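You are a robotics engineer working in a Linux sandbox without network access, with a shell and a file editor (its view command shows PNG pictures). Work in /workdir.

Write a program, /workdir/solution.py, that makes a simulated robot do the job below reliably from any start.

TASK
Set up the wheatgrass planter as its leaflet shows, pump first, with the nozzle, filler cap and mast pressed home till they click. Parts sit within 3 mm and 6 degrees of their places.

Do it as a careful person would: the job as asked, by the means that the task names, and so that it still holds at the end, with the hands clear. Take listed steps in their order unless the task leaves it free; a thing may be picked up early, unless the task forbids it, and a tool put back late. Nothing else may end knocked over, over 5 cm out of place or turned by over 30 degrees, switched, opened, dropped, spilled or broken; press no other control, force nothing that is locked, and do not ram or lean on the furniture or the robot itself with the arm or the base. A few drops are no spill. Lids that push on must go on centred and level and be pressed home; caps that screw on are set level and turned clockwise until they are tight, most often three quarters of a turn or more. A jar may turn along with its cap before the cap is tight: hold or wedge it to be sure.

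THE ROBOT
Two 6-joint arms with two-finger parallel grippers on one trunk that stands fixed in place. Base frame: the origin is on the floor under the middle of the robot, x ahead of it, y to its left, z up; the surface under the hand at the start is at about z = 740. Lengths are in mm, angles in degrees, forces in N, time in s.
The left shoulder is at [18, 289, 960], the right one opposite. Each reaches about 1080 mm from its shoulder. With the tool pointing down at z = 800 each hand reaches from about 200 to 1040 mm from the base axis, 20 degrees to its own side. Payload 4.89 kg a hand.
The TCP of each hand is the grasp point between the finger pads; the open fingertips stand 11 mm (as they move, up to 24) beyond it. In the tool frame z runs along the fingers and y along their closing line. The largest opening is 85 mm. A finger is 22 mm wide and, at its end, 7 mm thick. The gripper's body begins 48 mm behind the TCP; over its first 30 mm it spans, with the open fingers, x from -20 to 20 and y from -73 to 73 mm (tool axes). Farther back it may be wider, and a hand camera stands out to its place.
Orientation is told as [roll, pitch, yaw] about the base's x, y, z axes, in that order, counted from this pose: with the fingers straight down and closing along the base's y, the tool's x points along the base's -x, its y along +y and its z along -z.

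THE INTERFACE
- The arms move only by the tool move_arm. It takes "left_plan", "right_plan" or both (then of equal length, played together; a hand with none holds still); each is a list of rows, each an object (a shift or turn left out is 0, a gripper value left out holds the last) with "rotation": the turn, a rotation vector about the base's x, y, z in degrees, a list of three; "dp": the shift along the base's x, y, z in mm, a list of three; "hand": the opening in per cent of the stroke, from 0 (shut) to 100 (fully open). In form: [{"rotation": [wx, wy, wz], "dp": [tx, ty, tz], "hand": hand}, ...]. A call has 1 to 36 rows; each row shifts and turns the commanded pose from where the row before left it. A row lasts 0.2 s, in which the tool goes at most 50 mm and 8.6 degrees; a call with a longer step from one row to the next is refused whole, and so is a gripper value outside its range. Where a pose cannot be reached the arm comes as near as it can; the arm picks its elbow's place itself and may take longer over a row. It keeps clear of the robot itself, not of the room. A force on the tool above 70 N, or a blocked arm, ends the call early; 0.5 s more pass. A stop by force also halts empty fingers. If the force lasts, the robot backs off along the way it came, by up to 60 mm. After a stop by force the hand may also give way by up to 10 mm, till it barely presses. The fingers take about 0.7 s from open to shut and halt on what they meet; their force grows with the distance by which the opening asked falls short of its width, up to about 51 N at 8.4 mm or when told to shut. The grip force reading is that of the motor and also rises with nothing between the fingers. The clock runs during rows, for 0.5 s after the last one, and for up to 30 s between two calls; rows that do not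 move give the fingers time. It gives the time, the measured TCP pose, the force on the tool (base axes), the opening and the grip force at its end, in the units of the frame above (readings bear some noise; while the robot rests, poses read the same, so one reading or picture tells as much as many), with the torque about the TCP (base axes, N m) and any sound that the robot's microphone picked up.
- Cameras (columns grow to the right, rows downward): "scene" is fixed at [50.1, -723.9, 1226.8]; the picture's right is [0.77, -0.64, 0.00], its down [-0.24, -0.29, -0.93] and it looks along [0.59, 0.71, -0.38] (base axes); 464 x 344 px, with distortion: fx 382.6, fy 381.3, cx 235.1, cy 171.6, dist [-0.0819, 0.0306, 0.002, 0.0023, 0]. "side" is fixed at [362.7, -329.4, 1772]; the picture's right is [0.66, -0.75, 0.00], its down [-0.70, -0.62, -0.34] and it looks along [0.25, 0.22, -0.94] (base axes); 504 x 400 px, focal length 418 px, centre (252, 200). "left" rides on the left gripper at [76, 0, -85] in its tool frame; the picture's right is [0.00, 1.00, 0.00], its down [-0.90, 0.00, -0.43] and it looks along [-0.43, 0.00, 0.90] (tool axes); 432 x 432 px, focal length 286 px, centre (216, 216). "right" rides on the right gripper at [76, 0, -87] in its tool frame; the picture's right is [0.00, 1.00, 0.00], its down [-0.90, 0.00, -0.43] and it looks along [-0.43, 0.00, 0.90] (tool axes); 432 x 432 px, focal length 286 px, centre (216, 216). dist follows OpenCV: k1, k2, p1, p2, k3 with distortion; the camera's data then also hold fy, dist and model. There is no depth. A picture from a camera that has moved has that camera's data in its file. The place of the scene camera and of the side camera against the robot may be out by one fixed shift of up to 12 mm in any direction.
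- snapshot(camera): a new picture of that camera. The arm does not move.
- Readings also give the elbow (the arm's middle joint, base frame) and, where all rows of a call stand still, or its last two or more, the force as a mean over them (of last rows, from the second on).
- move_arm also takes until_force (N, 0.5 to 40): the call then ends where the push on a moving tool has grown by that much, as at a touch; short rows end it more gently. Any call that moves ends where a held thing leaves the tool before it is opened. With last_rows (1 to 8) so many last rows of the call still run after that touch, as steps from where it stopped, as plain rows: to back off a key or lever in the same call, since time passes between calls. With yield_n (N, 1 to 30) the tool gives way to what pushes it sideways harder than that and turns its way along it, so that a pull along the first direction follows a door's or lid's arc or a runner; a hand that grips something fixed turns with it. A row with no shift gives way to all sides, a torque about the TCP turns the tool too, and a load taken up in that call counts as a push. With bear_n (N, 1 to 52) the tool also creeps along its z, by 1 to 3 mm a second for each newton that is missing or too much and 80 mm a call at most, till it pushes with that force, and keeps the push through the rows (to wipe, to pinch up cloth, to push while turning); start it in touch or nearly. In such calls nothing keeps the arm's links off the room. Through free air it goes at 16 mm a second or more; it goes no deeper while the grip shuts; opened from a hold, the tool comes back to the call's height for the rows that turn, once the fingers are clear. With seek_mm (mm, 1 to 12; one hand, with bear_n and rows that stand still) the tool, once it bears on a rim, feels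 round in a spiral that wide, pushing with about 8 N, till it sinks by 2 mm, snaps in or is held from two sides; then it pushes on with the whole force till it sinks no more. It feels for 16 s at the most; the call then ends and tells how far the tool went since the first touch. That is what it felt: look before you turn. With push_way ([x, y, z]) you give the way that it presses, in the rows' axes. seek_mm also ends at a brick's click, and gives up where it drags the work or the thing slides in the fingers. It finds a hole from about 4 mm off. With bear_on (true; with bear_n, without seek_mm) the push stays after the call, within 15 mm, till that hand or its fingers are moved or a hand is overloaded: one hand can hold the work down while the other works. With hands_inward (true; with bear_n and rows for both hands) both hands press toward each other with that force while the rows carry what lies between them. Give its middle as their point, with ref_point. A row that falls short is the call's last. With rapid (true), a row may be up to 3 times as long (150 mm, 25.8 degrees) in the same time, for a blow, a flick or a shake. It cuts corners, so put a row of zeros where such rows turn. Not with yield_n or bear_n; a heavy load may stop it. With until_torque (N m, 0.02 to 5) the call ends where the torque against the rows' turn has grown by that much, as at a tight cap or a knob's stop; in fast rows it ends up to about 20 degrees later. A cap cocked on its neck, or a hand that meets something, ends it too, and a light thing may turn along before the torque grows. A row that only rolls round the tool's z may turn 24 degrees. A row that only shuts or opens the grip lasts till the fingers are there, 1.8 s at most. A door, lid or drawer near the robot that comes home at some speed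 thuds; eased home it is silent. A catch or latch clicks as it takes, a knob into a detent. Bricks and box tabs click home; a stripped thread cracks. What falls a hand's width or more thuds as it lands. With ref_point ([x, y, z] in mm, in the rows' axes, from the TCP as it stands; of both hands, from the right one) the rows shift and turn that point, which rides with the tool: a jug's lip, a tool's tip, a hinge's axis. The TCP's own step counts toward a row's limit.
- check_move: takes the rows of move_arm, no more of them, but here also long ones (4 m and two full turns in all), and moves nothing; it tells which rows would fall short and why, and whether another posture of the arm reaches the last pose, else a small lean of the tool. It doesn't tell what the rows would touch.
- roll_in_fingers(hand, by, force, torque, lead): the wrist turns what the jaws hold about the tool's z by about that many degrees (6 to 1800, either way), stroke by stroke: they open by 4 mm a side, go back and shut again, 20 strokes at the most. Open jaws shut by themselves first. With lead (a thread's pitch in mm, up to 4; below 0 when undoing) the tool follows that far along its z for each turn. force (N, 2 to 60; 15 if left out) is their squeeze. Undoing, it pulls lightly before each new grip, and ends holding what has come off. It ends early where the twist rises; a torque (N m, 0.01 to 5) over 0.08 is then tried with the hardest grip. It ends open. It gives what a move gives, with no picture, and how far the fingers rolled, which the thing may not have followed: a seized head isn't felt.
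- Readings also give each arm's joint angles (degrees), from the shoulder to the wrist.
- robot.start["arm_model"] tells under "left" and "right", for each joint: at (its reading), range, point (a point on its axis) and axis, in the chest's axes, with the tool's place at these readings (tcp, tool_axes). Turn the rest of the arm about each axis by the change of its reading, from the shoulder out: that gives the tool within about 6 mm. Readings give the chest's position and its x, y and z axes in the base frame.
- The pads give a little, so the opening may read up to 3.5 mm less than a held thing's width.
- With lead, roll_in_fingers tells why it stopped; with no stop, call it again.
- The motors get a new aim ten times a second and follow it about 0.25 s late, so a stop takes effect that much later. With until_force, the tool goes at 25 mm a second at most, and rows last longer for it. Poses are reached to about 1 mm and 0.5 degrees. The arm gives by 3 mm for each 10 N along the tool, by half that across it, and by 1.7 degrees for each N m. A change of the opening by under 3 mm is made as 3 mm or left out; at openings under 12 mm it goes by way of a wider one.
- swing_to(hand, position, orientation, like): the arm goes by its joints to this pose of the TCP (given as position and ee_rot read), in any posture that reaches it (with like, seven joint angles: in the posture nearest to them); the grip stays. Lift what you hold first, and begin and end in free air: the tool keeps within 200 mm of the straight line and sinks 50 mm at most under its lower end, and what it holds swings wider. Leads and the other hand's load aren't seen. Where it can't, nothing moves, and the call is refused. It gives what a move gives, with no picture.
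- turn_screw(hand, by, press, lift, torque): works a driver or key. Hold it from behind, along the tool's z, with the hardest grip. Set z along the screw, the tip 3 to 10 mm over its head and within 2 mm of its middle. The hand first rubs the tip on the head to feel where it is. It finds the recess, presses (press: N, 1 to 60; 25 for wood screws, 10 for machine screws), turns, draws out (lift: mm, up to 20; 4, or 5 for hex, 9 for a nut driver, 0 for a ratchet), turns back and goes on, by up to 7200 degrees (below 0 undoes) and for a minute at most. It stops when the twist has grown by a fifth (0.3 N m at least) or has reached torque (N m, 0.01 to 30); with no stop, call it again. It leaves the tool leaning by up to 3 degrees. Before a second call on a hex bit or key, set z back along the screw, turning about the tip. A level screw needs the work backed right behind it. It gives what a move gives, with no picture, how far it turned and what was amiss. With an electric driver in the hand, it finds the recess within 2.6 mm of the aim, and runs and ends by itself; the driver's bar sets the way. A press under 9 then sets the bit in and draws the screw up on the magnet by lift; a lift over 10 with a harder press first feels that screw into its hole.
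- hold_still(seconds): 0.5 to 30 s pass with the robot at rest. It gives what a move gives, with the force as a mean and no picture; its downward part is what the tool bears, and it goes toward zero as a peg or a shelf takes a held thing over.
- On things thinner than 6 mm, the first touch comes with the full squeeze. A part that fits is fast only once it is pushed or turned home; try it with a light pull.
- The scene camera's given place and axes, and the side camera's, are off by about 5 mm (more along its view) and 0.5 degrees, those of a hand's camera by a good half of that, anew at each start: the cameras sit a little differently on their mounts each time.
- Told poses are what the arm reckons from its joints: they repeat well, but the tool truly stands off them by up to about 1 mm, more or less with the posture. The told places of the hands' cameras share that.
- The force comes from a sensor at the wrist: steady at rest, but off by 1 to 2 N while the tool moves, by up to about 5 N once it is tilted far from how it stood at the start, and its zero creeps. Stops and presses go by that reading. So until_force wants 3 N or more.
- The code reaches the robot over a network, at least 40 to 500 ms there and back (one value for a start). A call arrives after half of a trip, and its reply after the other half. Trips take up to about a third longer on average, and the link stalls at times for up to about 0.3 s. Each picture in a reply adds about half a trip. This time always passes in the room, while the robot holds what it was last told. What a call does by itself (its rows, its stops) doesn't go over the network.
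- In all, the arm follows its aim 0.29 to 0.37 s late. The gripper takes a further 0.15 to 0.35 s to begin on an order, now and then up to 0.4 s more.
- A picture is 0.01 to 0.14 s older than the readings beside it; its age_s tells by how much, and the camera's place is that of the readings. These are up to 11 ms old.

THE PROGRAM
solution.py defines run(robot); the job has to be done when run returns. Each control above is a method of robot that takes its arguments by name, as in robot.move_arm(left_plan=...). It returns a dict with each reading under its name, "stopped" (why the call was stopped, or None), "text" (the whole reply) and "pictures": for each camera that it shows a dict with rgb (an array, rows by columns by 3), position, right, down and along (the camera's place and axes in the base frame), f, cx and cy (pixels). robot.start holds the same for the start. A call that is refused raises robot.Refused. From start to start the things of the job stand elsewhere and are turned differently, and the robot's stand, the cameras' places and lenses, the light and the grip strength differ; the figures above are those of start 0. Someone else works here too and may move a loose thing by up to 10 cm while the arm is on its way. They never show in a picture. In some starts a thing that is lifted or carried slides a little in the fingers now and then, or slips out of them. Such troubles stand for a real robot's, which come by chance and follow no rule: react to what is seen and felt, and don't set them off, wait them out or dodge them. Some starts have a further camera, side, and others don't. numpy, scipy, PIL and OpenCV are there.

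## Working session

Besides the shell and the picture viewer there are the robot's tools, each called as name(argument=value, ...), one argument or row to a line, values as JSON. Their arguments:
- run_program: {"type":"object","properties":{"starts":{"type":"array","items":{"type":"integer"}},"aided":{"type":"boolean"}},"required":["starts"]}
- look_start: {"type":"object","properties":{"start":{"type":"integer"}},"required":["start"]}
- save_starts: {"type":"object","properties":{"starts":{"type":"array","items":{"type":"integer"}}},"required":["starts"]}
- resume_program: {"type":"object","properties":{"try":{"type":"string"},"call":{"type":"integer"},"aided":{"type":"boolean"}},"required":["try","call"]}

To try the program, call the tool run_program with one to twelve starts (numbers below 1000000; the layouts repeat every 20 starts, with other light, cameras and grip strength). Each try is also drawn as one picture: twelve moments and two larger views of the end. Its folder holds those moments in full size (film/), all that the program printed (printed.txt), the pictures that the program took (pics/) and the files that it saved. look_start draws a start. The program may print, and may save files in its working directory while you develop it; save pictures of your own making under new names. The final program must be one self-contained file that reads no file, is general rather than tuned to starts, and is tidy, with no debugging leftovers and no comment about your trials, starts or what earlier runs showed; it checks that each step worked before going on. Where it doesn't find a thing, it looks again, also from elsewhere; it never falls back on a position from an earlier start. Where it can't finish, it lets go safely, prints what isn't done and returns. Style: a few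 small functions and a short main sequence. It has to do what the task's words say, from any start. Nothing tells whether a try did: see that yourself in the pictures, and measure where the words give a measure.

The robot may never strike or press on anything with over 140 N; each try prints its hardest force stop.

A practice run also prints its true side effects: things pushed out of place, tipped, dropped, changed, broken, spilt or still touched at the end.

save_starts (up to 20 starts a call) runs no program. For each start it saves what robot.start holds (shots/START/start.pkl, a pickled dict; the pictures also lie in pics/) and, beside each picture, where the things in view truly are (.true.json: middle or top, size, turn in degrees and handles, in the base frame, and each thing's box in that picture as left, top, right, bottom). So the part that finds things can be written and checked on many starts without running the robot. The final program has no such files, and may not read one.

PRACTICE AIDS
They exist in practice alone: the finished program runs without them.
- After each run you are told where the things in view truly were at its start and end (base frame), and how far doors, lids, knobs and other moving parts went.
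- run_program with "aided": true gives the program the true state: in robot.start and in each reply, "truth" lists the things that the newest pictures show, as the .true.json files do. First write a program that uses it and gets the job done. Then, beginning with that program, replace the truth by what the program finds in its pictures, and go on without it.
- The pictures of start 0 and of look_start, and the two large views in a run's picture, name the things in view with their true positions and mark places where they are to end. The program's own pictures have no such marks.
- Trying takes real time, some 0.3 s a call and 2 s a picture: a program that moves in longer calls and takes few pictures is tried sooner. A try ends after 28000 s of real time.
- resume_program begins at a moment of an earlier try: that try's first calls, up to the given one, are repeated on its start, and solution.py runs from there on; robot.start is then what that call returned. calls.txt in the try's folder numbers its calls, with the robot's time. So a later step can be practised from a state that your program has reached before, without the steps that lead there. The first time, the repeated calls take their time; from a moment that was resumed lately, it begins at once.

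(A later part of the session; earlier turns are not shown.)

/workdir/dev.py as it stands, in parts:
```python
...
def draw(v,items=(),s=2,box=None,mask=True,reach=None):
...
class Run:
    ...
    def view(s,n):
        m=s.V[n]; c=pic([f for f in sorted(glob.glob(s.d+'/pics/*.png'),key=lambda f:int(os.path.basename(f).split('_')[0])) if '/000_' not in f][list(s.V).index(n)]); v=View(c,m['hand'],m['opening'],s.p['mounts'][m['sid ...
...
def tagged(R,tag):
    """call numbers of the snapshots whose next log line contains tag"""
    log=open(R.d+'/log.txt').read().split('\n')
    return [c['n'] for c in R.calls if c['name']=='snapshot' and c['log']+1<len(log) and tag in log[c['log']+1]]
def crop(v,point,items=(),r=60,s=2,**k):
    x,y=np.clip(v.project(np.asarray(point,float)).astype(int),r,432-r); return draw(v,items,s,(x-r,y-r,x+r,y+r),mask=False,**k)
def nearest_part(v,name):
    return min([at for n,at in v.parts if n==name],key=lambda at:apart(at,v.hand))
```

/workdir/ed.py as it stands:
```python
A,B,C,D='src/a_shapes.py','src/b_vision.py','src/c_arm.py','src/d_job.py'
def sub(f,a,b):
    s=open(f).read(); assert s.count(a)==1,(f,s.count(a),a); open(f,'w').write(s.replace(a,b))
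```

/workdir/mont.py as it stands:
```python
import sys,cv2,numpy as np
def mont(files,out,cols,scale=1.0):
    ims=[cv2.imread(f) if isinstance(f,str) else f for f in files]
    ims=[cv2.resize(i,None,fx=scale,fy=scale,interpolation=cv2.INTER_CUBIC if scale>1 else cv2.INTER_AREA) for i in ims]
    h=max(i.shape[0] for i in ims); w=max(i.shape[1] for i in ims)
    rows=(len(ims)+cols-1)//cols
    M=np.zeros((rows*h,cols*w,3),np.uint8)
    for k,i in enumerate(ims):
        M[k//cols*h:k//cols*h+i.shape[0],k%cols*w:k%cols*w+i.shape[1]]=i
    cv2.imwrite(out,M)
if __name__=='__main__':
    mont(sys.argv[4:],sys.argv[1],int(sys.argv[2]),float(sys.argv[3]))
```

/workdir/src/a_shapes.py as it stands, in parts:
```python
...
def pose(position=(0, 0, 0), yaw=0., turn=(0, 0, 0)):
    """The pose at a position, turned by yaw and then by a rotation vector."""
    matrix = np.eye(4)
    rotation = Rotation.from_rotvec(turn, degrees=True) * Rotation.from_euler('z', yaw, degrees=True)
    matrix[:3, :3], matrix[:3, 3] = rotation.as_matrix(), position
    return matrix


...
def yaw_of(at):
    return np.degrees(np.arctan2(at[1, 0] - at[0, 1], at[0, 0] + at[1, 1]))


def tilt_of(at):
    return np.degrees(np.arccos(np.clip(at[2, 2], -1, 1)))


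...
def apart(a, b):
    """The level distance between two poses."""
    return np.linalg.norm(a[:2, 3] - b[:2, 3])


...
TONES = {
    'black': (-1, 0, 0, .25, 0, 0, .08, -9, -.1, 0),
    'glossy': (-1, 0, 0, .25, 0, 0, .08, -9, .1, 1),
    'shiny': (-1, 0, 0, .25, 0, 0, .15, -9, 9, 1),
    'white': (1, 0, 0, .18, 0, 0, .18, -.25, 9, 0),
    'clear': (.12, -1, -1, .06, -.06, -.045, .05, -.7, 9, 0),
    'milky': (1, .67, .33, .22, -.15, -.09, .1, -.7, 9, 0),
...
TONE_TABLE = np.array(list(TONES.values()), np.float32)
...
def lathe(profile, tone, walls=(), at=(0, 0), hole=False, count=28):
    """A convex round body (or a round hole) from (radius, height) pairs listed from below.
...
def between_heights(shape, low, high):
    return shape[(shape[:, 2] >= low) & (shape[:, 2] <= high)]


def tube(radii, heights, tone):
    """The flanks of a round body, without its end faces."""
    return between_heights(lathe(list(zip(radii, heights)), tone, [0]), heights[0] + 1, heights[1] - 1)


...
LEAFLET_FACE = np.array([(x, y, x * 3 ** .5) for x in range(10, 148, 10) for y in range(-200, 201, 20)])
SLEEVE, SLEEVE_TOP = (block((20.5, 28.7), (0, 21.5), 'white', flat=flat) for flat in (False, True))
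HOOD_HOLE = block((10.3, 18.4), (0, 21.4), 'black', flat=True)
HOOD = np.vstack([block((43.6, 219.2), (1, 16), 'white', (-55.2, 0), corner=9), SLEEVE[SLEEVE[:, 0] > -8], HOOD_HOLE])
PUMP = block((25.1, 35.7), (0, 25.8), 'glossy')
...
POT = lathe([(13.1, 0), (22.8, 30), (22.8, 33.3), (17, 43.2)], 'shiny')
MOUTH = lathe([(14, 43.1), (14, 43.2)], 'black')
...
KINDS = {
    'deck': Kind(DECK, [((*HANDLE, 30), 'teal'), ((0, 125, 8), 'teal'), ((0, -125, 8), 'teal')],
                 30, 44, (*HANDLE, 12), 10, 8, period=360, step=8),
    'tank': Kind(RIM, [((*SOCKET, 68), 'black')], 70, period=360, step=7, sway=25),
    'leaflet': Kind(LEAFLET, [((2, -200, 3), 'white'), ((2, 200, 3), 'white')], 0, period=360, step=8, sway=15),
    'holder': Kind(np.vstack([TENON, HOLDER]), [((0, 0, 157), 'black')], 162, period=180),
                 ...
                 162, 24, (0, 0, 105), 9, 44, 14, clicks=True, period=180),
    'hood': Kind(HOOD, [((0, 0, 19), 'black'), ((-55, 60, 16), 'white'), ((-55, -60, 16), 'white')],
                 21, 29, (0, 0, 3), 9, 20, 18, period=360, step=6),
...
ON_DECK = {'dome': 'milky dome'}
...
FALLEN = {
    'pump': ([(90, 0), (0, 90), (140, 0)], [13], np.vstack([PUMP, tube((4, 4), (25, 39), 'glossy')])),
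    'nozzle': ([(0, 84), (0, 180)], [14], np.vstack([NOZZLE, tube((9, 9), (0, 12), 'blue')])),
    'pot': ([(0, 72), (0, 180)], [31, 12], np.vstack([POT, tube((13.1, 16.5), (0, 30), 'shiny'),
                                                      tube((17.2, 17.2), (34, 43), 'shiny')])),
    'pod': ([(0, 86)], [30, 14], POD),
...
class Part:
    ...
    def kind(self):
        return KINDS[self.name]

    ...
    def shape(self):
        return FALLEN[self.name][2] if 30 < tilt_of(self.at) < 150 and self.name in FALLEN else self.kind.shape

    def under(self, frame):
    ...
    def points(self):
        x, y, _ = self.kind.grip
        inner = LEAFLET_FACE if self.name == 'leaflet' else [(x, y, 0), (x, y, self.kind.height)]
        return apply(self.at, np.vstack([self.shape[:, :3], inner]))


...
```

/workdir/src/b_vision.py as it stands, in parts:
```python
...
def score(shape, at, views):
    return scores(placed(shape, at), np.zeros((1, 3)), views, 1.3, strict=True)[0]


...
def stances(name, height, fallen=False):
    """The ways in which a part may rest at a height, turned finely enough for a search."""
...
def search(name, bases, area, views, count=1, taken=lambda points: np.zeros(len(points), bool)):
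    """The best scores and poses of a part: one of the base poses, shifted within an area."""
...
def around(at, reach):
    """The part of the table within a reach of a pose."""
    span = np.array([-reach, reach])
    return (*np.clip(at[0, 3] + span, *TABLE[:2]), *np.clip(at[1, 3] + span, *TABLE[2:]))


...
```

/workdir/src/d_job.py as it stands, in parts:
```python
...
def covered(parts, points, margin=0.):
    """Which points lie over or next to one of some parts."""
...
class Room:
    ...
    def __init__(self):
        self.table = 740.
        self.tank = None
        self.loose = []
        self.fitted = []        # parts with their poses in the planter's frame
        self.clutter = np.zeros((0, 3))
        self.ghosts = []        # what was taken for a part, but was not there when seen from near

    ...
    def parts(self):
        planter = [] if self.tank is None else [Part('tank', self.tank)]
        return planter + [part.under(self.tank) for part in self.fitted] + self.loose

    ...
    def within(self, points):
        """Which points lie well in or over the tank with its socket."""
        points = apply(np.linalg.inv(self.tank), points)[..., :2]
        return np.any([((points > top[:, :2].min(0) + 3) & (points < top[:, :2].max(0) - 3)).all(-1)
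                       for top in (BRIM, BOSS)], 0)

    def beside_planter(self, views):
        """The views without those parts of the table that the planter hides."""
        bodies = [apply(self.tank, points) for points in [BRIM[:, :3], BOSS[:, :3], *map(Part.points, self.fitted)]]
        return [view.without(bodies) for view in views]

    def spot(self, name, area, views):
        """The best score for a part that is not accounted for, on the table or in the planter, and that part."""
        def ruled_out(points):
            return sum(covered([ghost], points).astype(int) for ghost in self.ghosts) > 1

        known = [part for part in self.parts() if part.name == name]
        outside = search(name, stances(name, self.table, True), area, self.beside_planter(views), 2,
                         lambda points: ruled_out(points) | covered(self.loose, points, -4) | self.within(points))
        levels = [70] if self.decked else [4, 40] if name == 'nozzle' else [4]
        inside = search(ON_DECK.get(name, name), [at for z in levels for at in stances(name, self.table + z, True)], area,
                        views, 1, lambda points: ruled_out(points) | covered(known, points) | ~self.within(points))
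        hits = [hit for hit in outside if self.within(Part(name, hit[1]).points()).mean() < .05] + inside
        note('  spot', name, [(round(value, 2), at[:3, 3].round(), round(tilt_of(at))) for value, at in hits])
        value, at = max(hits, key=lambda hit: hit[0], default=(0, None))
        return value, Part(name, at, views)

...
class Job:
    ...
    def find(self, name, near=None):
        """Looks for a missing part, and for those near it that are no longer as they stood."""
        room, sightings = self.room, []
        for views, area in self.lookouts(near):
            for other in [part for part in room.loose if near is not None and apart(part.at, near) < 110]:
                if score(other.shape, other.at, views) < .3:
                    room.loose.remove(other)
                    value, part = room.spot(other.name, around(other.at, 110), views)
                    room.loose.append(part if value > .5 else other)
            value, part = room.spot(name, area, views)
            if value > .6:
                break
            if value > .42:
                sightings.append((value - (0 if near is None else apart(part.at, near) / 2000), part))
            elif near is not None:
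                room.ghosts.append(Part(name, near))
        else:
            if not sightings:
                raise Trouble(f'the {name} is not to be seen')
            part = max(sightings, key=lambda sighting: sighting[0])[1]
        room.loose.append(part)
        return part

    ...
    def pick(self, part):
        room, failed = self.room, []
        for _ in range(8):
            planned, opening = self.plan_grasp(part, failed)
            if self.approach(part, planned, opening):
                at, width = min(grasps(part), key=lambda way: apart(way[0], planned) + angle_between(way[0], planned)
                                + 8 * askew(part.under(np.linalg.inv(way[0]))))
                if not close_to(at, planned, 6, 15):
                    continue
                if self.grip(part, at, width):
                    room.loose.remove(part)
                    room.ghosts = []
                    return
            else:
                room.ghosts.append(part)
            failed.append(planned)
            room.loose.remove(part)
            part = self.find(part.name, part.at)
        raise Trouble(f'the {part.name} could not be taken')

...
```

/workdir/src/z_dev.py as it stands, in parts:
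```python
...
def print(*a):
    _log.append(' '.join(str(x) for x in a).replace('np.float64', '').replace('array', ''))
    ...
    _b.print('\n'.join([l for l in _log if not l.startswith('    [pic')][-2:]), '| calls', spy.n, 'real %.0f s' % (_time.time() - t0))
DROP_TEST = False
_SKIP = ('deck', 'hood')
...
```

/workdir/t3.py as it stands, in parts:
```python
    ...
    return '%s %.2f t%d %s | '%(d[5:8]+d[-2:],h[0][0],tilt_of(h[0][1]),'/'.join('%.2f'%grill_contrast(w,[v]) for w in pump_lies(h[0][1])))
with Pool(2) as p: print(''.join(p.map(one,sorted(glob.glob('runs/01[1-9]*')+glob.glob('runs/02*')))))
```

```bash
cd /workdir; W=2600 P='spot|failed|blocked|Setback|aside|top press|(\|t\d[^#]*){3}' python3 fl.py 029_start44 029_start45 029_start46 029_start47 029_start48 029_start49
```

```text
== 029_start44 pot (14, 32, 40) plan .01 lean 0|cl@116 .91 [-.1 .1] 0|[120 heard thud; stopped stopped in row 10 (right hand): the held thing left the tool; ]|dropped at [508. -146. 872]|spot@128 .78 [488 -99 753], 72 (.37 [487 -58 753], 72 (.25 [576 -45 823], 72|##|plan .00 lean 0|cl@131 .94 [-.1 .3] 0|h.77|t-.2|seated .99 [1. 1]
== 029_start44 pot (14, 96, 40) plan 1.52 lean 0|cl@143 .77 [-.4 .4] 72|aside 1.19 [448. -53. 753] 72 0|spot@156 .82 [443 -49 753], 72 (.52 [406 -55 753], 72 (.26 [575 86 823], 72|##|plan .58 lean 17|cl@159 .81 [-. -.1] 72|aside .15 [42. -13. 740] 0 55|spot@172 .98 [420 -129 740], 0 (.77 [442 -117 753], 72 (.35 [582 6 823], 72|##|plan .00 lean 0|cl@175 .95 [-. .1] 0|h.74|t1.4|seated 1.00 [1. .8]
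== 029_start44 hood (69, 0, 170) plan .16 lean 0|cl@342 .7 [-.9 .2] 0|h.53|t.4|top press False [.2 .2 -. ]|seated 1.00 [-.4 -1. ]|The planter is set up.|
== 029_start45 pot (14, -32, 40) plan .00 lean 0|cl@105 .89 [. .5] 0|[109 heard thud; stopped stopped in row 8 (right hand): the held thing left the tool; ]|dropped at [82. -165. 872]|spot@113 .66 [819 4 753], 72 (.55 [799 -34 753], 72|##|plan .00 lean 0|cl@116 .92 [-.4 -.5] 0|h.62|t-.4|seated .97 [.5 -1.4]
== 029_start45 pot (14, 32, 40) plan .05 lean 0|cl@129 .89 [.1 -.8] 0|[133 heard None; stopped stopped in row 7 (right hand): the held thing left the tool; ]|dropped at [573. -103. 867]|spot@141 .8 [642 -88 750], 86 (.65 [685 -63 750], 86 (.17 [640 8 811], 0|spot@141 .68 [675 -163 753], 72 (.59 [634 -145 753], 72 (.26 [636 3 823], 72|##|plan .68 lean 17|cl@144 .59 [3.4 13. ] 72|plan .87 lean 30|cl@147 .6 [-.8 -4.4] 72|aside .55 [627. -177. 750] 43 0|spot@162 .52 [561 -171 753], 72 (.49 [601 -158 753], 72 (.26 [623 -58 823], 72|spot@170 .37 [661 271 753], 72 (.34 [688 278 753], 72 (.29 [686 122 823], 72|spot@192 .59 [557 -173 753], 72 (.53 [764 -481 753], 72 (.4 [634 67 823], 72|spot@214 .55 [602 -167 753], 72 (.55 [558 -168 753], 72 (.38 [672 95 823], 72|##|plan .58 lean 22|cl@217 .44 [4.2 -1.9] 72|spot@221 .58 [515 -120 753], 72 (.54 [550 -93 753], 72 (.32 [655 -48 823], 72|spot@229 .48 [526 -125 753], 72 (.44 [661 311 753], 72 (.31 [686 122 823], 72|spot@251 .59 [515 -117 753], 72 (.53 [521 -95 753], 72 (.4 [633 68 823], 72|spot@273 .54 [517 -101 753], 72 (.54 [556 -122 753], 72 (.4 [672 96 823], 72|plan 1.12 lean 2|cl@275 .56 [1.8 -7.1] 72|aside .88 [541. -128. 753] 72 0|spot@289 .56 [529 -119 753], 72 (.53 [542 -103 741], 0 (.27 [637 1 823], 72|spot@297 .49 [531 -87 753], 72 (.48 [562 -111 753], 72 (.27 [687 122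 823], 72|spot@319 .61 [568 -107 753], 72 (.6 [523 -103 753], 72 (.38 [670 100 823], 72|##|plan .64 lean 27|cl@323 .62 [-44.8 5.5] 72|aside .74 [45. -141. 764] 90 5|spot@334 .59 [450 -149 753], 72 (.53 [469 -143 741], 0 (.32 [631 -14 823], 72|spot@342 .44 [480 -156 753], 72 (.41 [659 271 753], 72 (.31 [686 122 823], 72|spot@364 .57 [451 -151 753], 72 (.56 [492 -152 753], 72 (.38 [671 99 823], 72|spot@386 .57 ..... 6 823], 72|plan .58 lean 22|cl@925 .52 [.7 8.6] 72|aside .74 [461. -122. 752] 57 0|spot@940 .55 [481 -141 784], 180 (.54 [459 -138 753], 72 (.24 [604 -3 811], 0|spot@948 .45 [472 -116 753], 72 (.42 [473 -154 753], 72 (.33 [686 76 823], 72|spot@970 .56 [503 -145 753], 72 (.55 [460 -145 753], 72 (.39 [671 101 823], 72|spot@992 .52 [658 274 753], 72 (.5 [484 -118 753], 72 (.4 [671 100 823], 72|##|plan .56 lean 17|cl@995 .57 [-42.4 4.5] 72|aside .76 [33. -141. 764] 90 5|spot@1006 .6 [341 -142 784], 180 (.6 [334 -121 753], 72|##|plan 1.22 lean 35|cl@1009 .58 [-.3 . ] 180|aside .70 [39. -141. 764] 90 55|spot@1021 .81 [392 -142 753], 72 (.42 [358 -160 753], 72|##|plan .56 lean 17|cl@1024 .79 [-.2 -1.3] 72|aside .05 [36. -141. 741] 0 55|spot@1036 .98 [358 -142 741], 0 (.65 [376 -128 753], 72|##|plan .00 lean 0|cl@1039 .96 [-.2 .1] 0|h.59|t-.2|seated .98 [1.2 -.6]
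== 029_start45 pot (14, 96, 40) plan .70 lean 17|cl@1052 .7 [-2.3 -3.6] 72|aside 1.53 [449. -81. 764] 90 33|spot@1064 .79 [442 -76 753], 72 (.48 [442 -116 753], 72 (.35 [629 53 823], 72|##|plan .60 lean 17|cl@1067 .79 [-.2 -.3] 72|aside .07 [45. -111. 741] 0 55|spot@1079 1.0 [449 -114 741], 0 (.64 [466 -99 753], 72 (.34 [608 -3 811], 0|##|plan .00 lean 0|cl@1082 .97 [-.2 .2] 0|h.61|t-.3|seated .97 [.5 -.2]
== 029_start45 pod (14, 96, 43) plan 1.66 lean 0|cl@1138 .77 [.3 -.4] 86|aside 1.74 [743. -62. 750] 86 0|spot@1156 .93 [739 -81 750], 86 (.67 [788 -81 750], 86 (.29 [647 12 820], 86|##|plan 1.11 lean 1|cl@1158 .92 [-.1 .2] 86|aside 1.09 [438. -252. 754] 90 5|spot@1169 .91 [436 -251 750], 86 (.6 [464 -213 750], 86|##|plan .66 lean 36|cl@1172 .87 [-.1 .2] 86|aside .03 [45. -231. 741] 0 50|spot@1184 .98 [448 -231 741], 0 (.22 [488 -225 750], 86|##|plan .00 lean 0|cl@1187 .96 [-.2 .1] 0|h.40|t-.7|seated .35
== 029_start45 hood (69, 0, 170) plan .05 lean 0|cl@1301 .82 [.6 -.8] 0|h.20|t16.1|p-.3|top press False [.5 .5 .1]|seated .94 [.1 .4]|The planter is set up.|
== 029_start46 deck (0, 0, 62) plan .01 lean 0|cl@78 .31 [-8.8 -5.3] 0|spot@82 .95 [723 7 740], 0 (.09 [612 20 744], 0|plan .08 lean 0|cl@84 .93 [.1 -.2] 0|h.81|t.3|seated .80 [-.6 -.6]
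== 029_start46 cap (-32, 64, 62) plan .00 lean 0|cl@284 .77 [-.7 -.1] 0|h.43|hole .77 [3. -1.2]|t8.4|push False [-. 1.7 -1.8]|[299 heard snap]|top press True [1.5 .8 -.9]|seated .67 [.9 -2. ]|seated .72 [-1.2 .6]|seated .75 [-.7 -.7]|seated .78 [.4 -.2]|seated .79 [-.7 -.8]|seated .98 [.4 -1.1]|seated .88 [1.4 -1.1]
== 029_start46 hood (69, 0, 170) plan .44 lean 0|cl@327 .41 [1. -.6] 0|spot@331 .31 [850 385 740], 0 (.3 [746 392 740], 0|spot@339 .33 [806 62 740], 0 (.32 [807 -49 740], 0 (.18 [592 77 810], 0|spot@361 .53 [868 273 740], 0 (.29 [591 22 810], 0|spot@383 .49 [868 273 740], 0 (.32 [949 294 740], 0 (.26 [591 29 810], 0|plan .64 lean 0|cl@385 .57 [-.5 -.3] 0|aside .50 [39. 26. 740] 0 0|spot@397 .93 [391 371 740], 0 (.5 [367 370 740], 0|##|plan .31 lean 0|cl@400 .86 [.2 -.2] 0|h.71|t.8|top press False [-. .3 .3]|seated 1.00 [-.5 -.8]|The planter is set up.|
== 029_start47 pod (14, 32, 43) plan .00 lean 0|cl@169 .01 [-2. 10] 0|spot@173 .94 [268 -44 740], 0 (.16 [294 -13 749], 86|plan .00 lean 0|cl@176 .96 [-.2 -.2] 0|h.59|t.5|seated .45
== 029_start47 hood (69, 0, 170) plan .07 lean 0|cl@304 .83 [.1 -.8] 0|h.15|t17.9|p.8|top press False [1.1 . .1]|seated 1.00 [.6 .4]|The planter is set up.|
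== 029_start48 hood (69, 0, 170) plan .16 lean 0|cl@294 .75 [1.5 -.4] 0|h.35|t16.1|p-.2|top press False [-.3 -.7 -.1]|seated .98 [.4 .8]|The planter is set up.|
== 029_start49 hood (69, 0, 170) plan .06 lean 0|cl@304 .8 [.8 -.6] 0|h.20|t17.4|p.1|top press False [.7 -.3 .1]|seated .96 [.3 -. ]|The planter is set up.|
```

```bash
cd /workdir && export OMP_NUM_THREADS=1 OPENBLAS_NUM_THREADS=1; cat > t6.py <<'E'
from dev import *
R=Run('029_start45'); ns=[n for n in tagged(R,'pot close') if 140<n<1070]; ims=[]; print(ns)
for n in ns[:7]+ns[-5:]:
    v=R.view(n); nx=R.view(min(m for m in R.V if m>n)); P=min([a for k,a in v.parts if k=='pot'],key=lambda a:apart(a,v.hand)+50*(tilt_of(a)<5))
    im=crop(v,Part('pot',P).points().mean(0),[(Part('pot',P).shape,P)],r=80,s=2); cv2.putText(im,str(n),(5,20),0,.6,(0,255,255),2); ims.append(im)
mont(ims,'v/a.png',6,1)
E
python3 t6.py
```

```text
[144, 147, 217, 275, 323, 389, 392, 395, 460, 523, 587, 590, 593, 657, 726, 797, 862, 925, 995, 1009, 1024, 1039, 1052, 1067]
```

View /workdir/v/a.png

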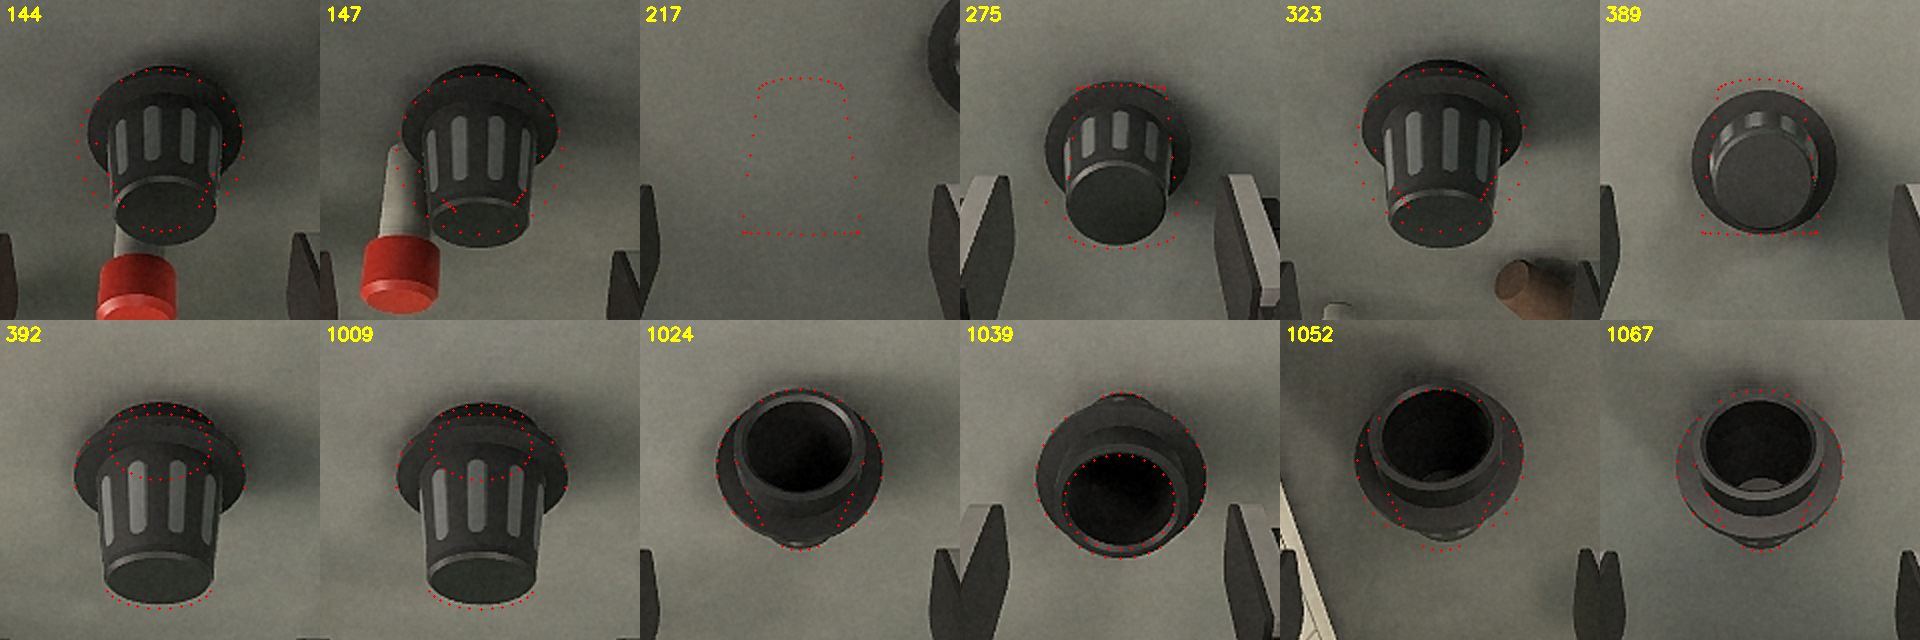

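```bash
cd /workdir && export OMP_NUM_THREADS=1 OPENBLAS_NUM_THREADS=1; cat > t7.py <<'E'
from dev import *
R=Run('029_start45'); tb=R.p['table']
cases=[((144,),(655,-155)),((275,),(535,-110)),((389,),(470,-146)),((392,),(470,-146)),((1009,),(341,-142)),((1004,1006),(341,-142)),((332,334),(470,-146)),((139,141),(655,-155))]
def pot(b): return lathe(b+[(22.8, 30), (22.8, 33.3), (17, 43.2)], 'shiny')
body=tube((13.1, 16.5), (0, 30), 'shiny')
var={'old':np.vstack([POT,MOUTH]),'POT':POT,'fallen':FALLEN['pot'][2],'b1':pot([(13.1,1.5)]),'b2':pot([(12.5,1)]),'b1+t':np.vstack([pot([(13.1,1.5)]),between_heights(body,0,16)]),'b3':pot([(13.3,2.5)])}
for ns,p in cases:
    V=[R.view(n) for n in ns]; out=[]
    for k,sh in var.items():
        KINDS['pot'].shape=sh
        h=search('pot',[b for b in stances('pot',tb,True) if tilt_of(b)>170],around(pose((*p,0)),30),V)
        out.append('%s %.2f'%(k,h[0][0]))
    h=search('pot',[b for b in stances('pot',tb,True) if 30<tilt_of(b)<170],around(pose((*p,0)),50),V)
    print(ns,*out,'| lying %.2f'%h[0][0])
E
python3 t7.py
```

```text
(144,) old 0.37 POT 0.83 fallen 0.83 b1 0.84 b2 0.85 b1+t 0.77 b3 0.80 | lying 0.57
(275,) old 0.45 POT 0.91 fallen 0.84 b1 0.88 b2 0.87 b1+t 0.81 b3 0.85 | lying 0.74
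(389,) old 0.52 POT 0.95 fallen 0.83 b1 0.95 b2 0.95 b1+t 0.86 b3 0.95 | lying 0.41
(392,) old 0.48 POT 0.89 fallen 0.81 b1 0.83 b2 0.83 b1+t 0.82 b3 0.85 | lying 0.64
(1009,) old 0.51 POT 0.85 fallen 0.79 b1 0.91 b2 0.77 b1+t 0.76 b3 0.74 | lying 0.70
(1004, 1006) old 0.60 POT 0.95 fallen 0.88 b1 0.95 b2 0.95 b1+t 0.90 b3 0.95 | lying 0.56
(332, 334) old 0.57 POT 0.95 fallen 0.86 b1 0.95 b2 0.93 b1+t 0.88 b3 0.95 | lying 0.56
(139, 141) old 0.47 POT 0.92 fallen 0.88 b1 0.93 b2 0.95 b1+t 0.90 b3 0.93 | lying 0.67
```

```bash
cd /workdir && export OMP_NUM_THREADS=1 OPENBLAS_NUM_THREADS=1; python3 - <<'E'
from ed import *
sub(A,"""        return FALLEN[self.name][2] if 30 < tilt_of(self.at) < 150 and self.name in FALLEN else self.kind.shape
""","""        if self.name in FALLEN and 30 < tilt_of(self.at) < 150:
            return FALLEN[self.name][2]
        return POT if self.name == 'pot' and not self.upright else self.kind.shape     # without its mouth
""")
E
cat > t6.py <<'E'
from dev import *
R=Run('029_start46'); ims=[]
for n in (327,329,331,385):
    v=R.view(n); P=[a for k,a in (v if n!=329 and n!=331 else R.view(385)).parts if k=='hood'][0]
    im=draw(v,[(HOOD,P)],s=1,mask=False); cv2.putText(im,str(n),(5,20),0,.6,(0,255,255),2); ims.append(im); print(P[:3,3],yaw_of(P),score(HOOD,P,[v]))
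mont(ims,'v/a.png',4,1)
E
python3 t6.py
```

```text
[873.88989944 383.46259293 740.01666912] 87.00262587928752 0.5841267072506924
[867.54028048 272.82701594 740.01666912] -93.08360866263361 0.4493467445852763
[867.54028048 272.82701594 740.01666912] -93.08360866263361 0.22964503890209162
[867.54028048 272.82701594 740.01666912] -93.08360866263361 0.7380474182213174
```

View /workdir/v/a.png

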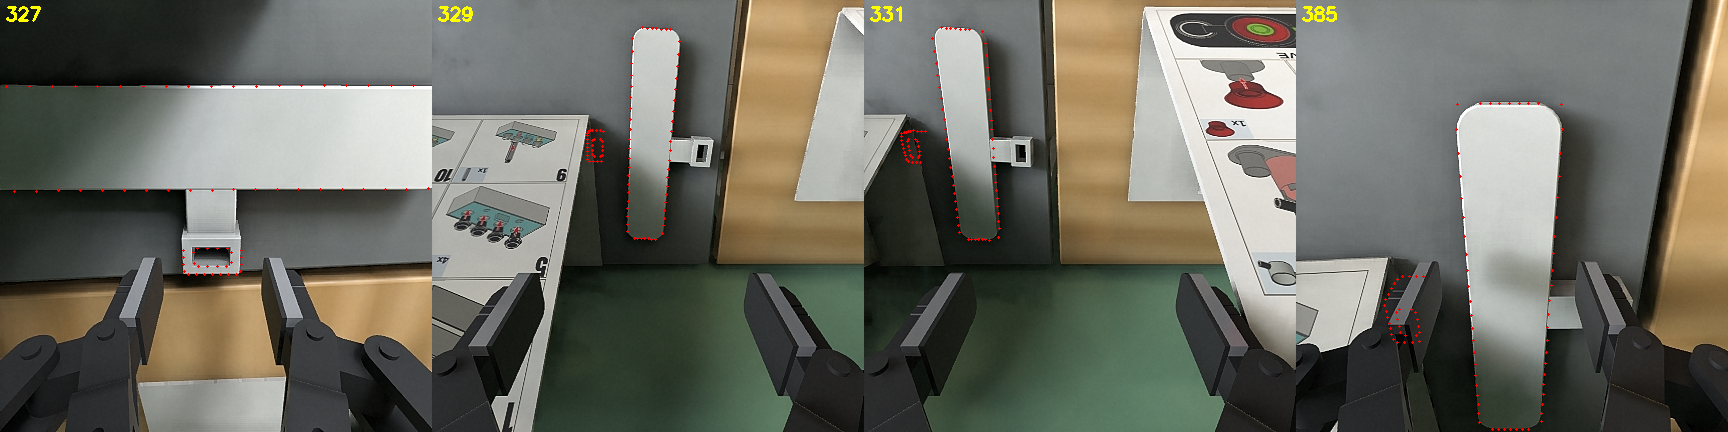

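```bash
cd /workdir && export OMP_NUM_THREADS=1 OPENBLAS_NUM_THREADS=1; cat > t8.py <<'E'
from dev import *
from multiprocessing import Pool
def setlow(lo):
    t=list(TONES['white']); t[7]=lo; TONES['white']=tuple(t); TONE_TABLE[list(TONES).index('white'),7]=lo
def one(d):
    try: R=Run(os.path.basename(d)); n=tagged(R,'hood close')[0]
    except Exception: return ''
    v=R.view(n); at=nearest_part(v,'hood'); o=[]
    for lo in (-.25,-.6,-1):
        setlow(lo); h=search('hood',stances('hood',R.p['table']),around(at,14),[v]); o.append('%d'%(100*h[0][0]) if h else '-')
    return '%s %s | '%(d[5:8]+d[-2:],'/'.join(o))
with Pool(2) as p: print(''.join(p.map(one,sorted(glob.glob('runs/01[4-9]*')+glob.glob('runs/02*')))))
R=Run('029_start46')
for lo in (-.25,-.6,-1):
    setlow(lo)
    for ns in ((329,331),[n for n in R.V if 340<n<362],[n for n in R.V if 362<n<384]):
        V=[R.view(n) for n in ns]; print(lo,[(round(s,2),a[:2,3].round()) for s,a in search('hood',stances('hood',740),around(pose((874,383,0)),160),V,2)])
E
python3 t8.py
```

```text
01725 36/36/36 | 01727 80/80/80 | 01733 64/64/64 | 01825 35/35/35 | 01826 59/59/59 | 01828 81/83/86 | 01834 79/79/79 | 01920 78/79/79 | 01931 82/82/82 | 01935 61/61/61 | 01936 77/79/79 | 02155 65/71/74 | 02156 81/82/82 | 02157 36/36/37 | 02158 79/81/81 | 02159 83/83/83 | 02240 86/88/88 | 02242 77/77/77 | 02243 85/87/87 | 02271 64/64/64 | 02541 86/90/90 | 02777 87/87/87 | 02820 85/87/87 | 02821 77/79/79 | 02822 73/75/75 | 02823 81/83/83 | 02825 76/76/76 | 02826 54/54/54 | 02827 81/81/81 | 02944 69/73/73 | 02945 81/83/83 | 02946 41/63/65 | 02947 83/83/83 | 02948 75/78/78 | 02949 80/81/81 | 
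-0.25 [(np.float64(0.31), array([850., 385.])), (np.float64(0.31), array([749., 392.]))]
-0.25 [(np.float64(0.69), array([874., 383.])), (np.float64(0.53), array([868., 273.]))]
-0.25 [(np.float64(0.8), array([874., 383.])), (np.float64(0.49), array([868., 273.]))]
-0.6 [(np.float64(0.77), array([873., 384.])), (np.float64(0.47), array([867., 273.]))]
-0.6 [(np.float64(0.86), array([874., 383.])), (np.float64(0.62), array([867., 273.]))]
-0.6 [(np.float64(0.9), array([874., 383.])), (np.float64(0.59), array([868., 273.]))]
-1 [(np.float64(0.88), array([873., 384.])), (np.float64(0.62), array([867., 274.]))]
-1 [(np.float64(0.89), array([874., 383.])), (np.float64(0.69), array([867., 273.]))]
-1 [(np.float64(0.91), array([874., 383.])), (np.float64(0.6), array([868., 273.]))]
```

```bash
cd /workdir && export OMP_NUM_THREADS=1 OPENBLAS_NUM_THREADS=1; python3 - <<'E'
from ed import *
sub(A,"""    'clear': (""","""    'pale': (1, 0, 0, .18, 0, 0, .18, -1, 9, 0),
    'clear': (""")
sub(A,"(0, 21.5), 'white', flat=flat)","(0, 21.5), 'pale', flat=flat)")
sub(A,"(1, 16), 'white', (-55.2, 0)","(1, 16), 'pale', (-55.2, 0)")
sub(A,"((-55, 60, 16), 'white'), ((-55, -60, 16), 'white')","((-55, 0, 16), 'white')")
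sub(D,"""        def ruled_out(points):
            return sum(covered([ghost], points).astype(int) for ghost in self.ghosts) > 1

        known = [part for part in self.parts() if part.name == name]
        outside = search(name, stances(name, self.table, True), area, self.beside_planter(views), 2,
                         lambda points: ruled_out(points) | covered(self.loose, points, -4) | self.within(points))
        levels = [70] if self.decked else [4, 40] if name == 'nozzle' else [4]
        inside = search(ON_DECK.get(name, name), [at for z in levels for at in stances(name, self.table + z, True)], area,
                        views, 1, lambda points: ruled_out(points) | covered(known, points) | ~self.within(points))
        hits = [hit for hit in outside if self.within(Part(name, hit[1]).points()).mean() < .05] + inside
""","""        known = [part for part in self.parts() if part.name == name]
        outside = search(name, stances(name, self.table, True), area, self.beside_planter(views), 3,
                         lambda points: covered(self.loose, points, -4) | self.within(points))
        levels = [70] if self.decked else [4, 40] if name == 'nozzle' else [4]
        inside = search(ON_DECK.get(name, name), [at for z in levels for at in stances(name, self.table + z, True)],
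                        area, views, 1, lambda points: covered(known, points) | ~self.within(points))
        hits = [hit for hit in outside if self.within(Part(name, hit[1]).points()).mean() < .05] + inside
        hits = [(value - .1 * sum(apart(at, ghost) < 50 for ghost in self.ghosts), at) for value, at in hits]
""")
sub(D,"""            elif near is not None:
                room.ghosts.append(Part(name, near))
""","")
sub(D,"room.ghosts.append(part)","room.ghosts.append(part.at)")
sub(D,"# what was taken for a part, but was not there when seen from near","# where a part seemed to be, but was not when seen from near")
E
python3 ev.py hood
```

```text
 21 hood 0.90/0.48   38s
 22 hood 0.87/0.46   33s
 23 hood 0.82/0.41   50s
 24 hood 0.89/0.50   34s
 25 hood 0.83/0.45   38s
 26 hood 0.87/0.61   37s
 27 hood 0.92/0.44   40s
 28 hood 0.90/0.53   43s
 29 hood 0.89/0.49   33s
 32 hood 0.86/0.46   42s
 33 hood 0.88/0.64   45s
```

```bash
cd /workdir && export OMP_NUM_THREADS=1 OPENBLAS_NUM_THREADS=1; python3 - <<'E'
from ed import *
sub(A,"((-55, 0, 16), 'white')","((-55, 60, 16), 'pale'), ((-55, -60, 16), 'pale')")
E
python3 ev.py hood | head -4; sed -i 's/^DROP_TEST = False/DROP_TEST = True/' src/z_dev.py; ./build.sh
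```

```text
 21 hood 0.90/0.48   46s
 22 hood 0.87/0.46   37s
 23 hood 0.82/0.34   58s
 24 hood 0.89/0.50   58s
1540 solution.py
```

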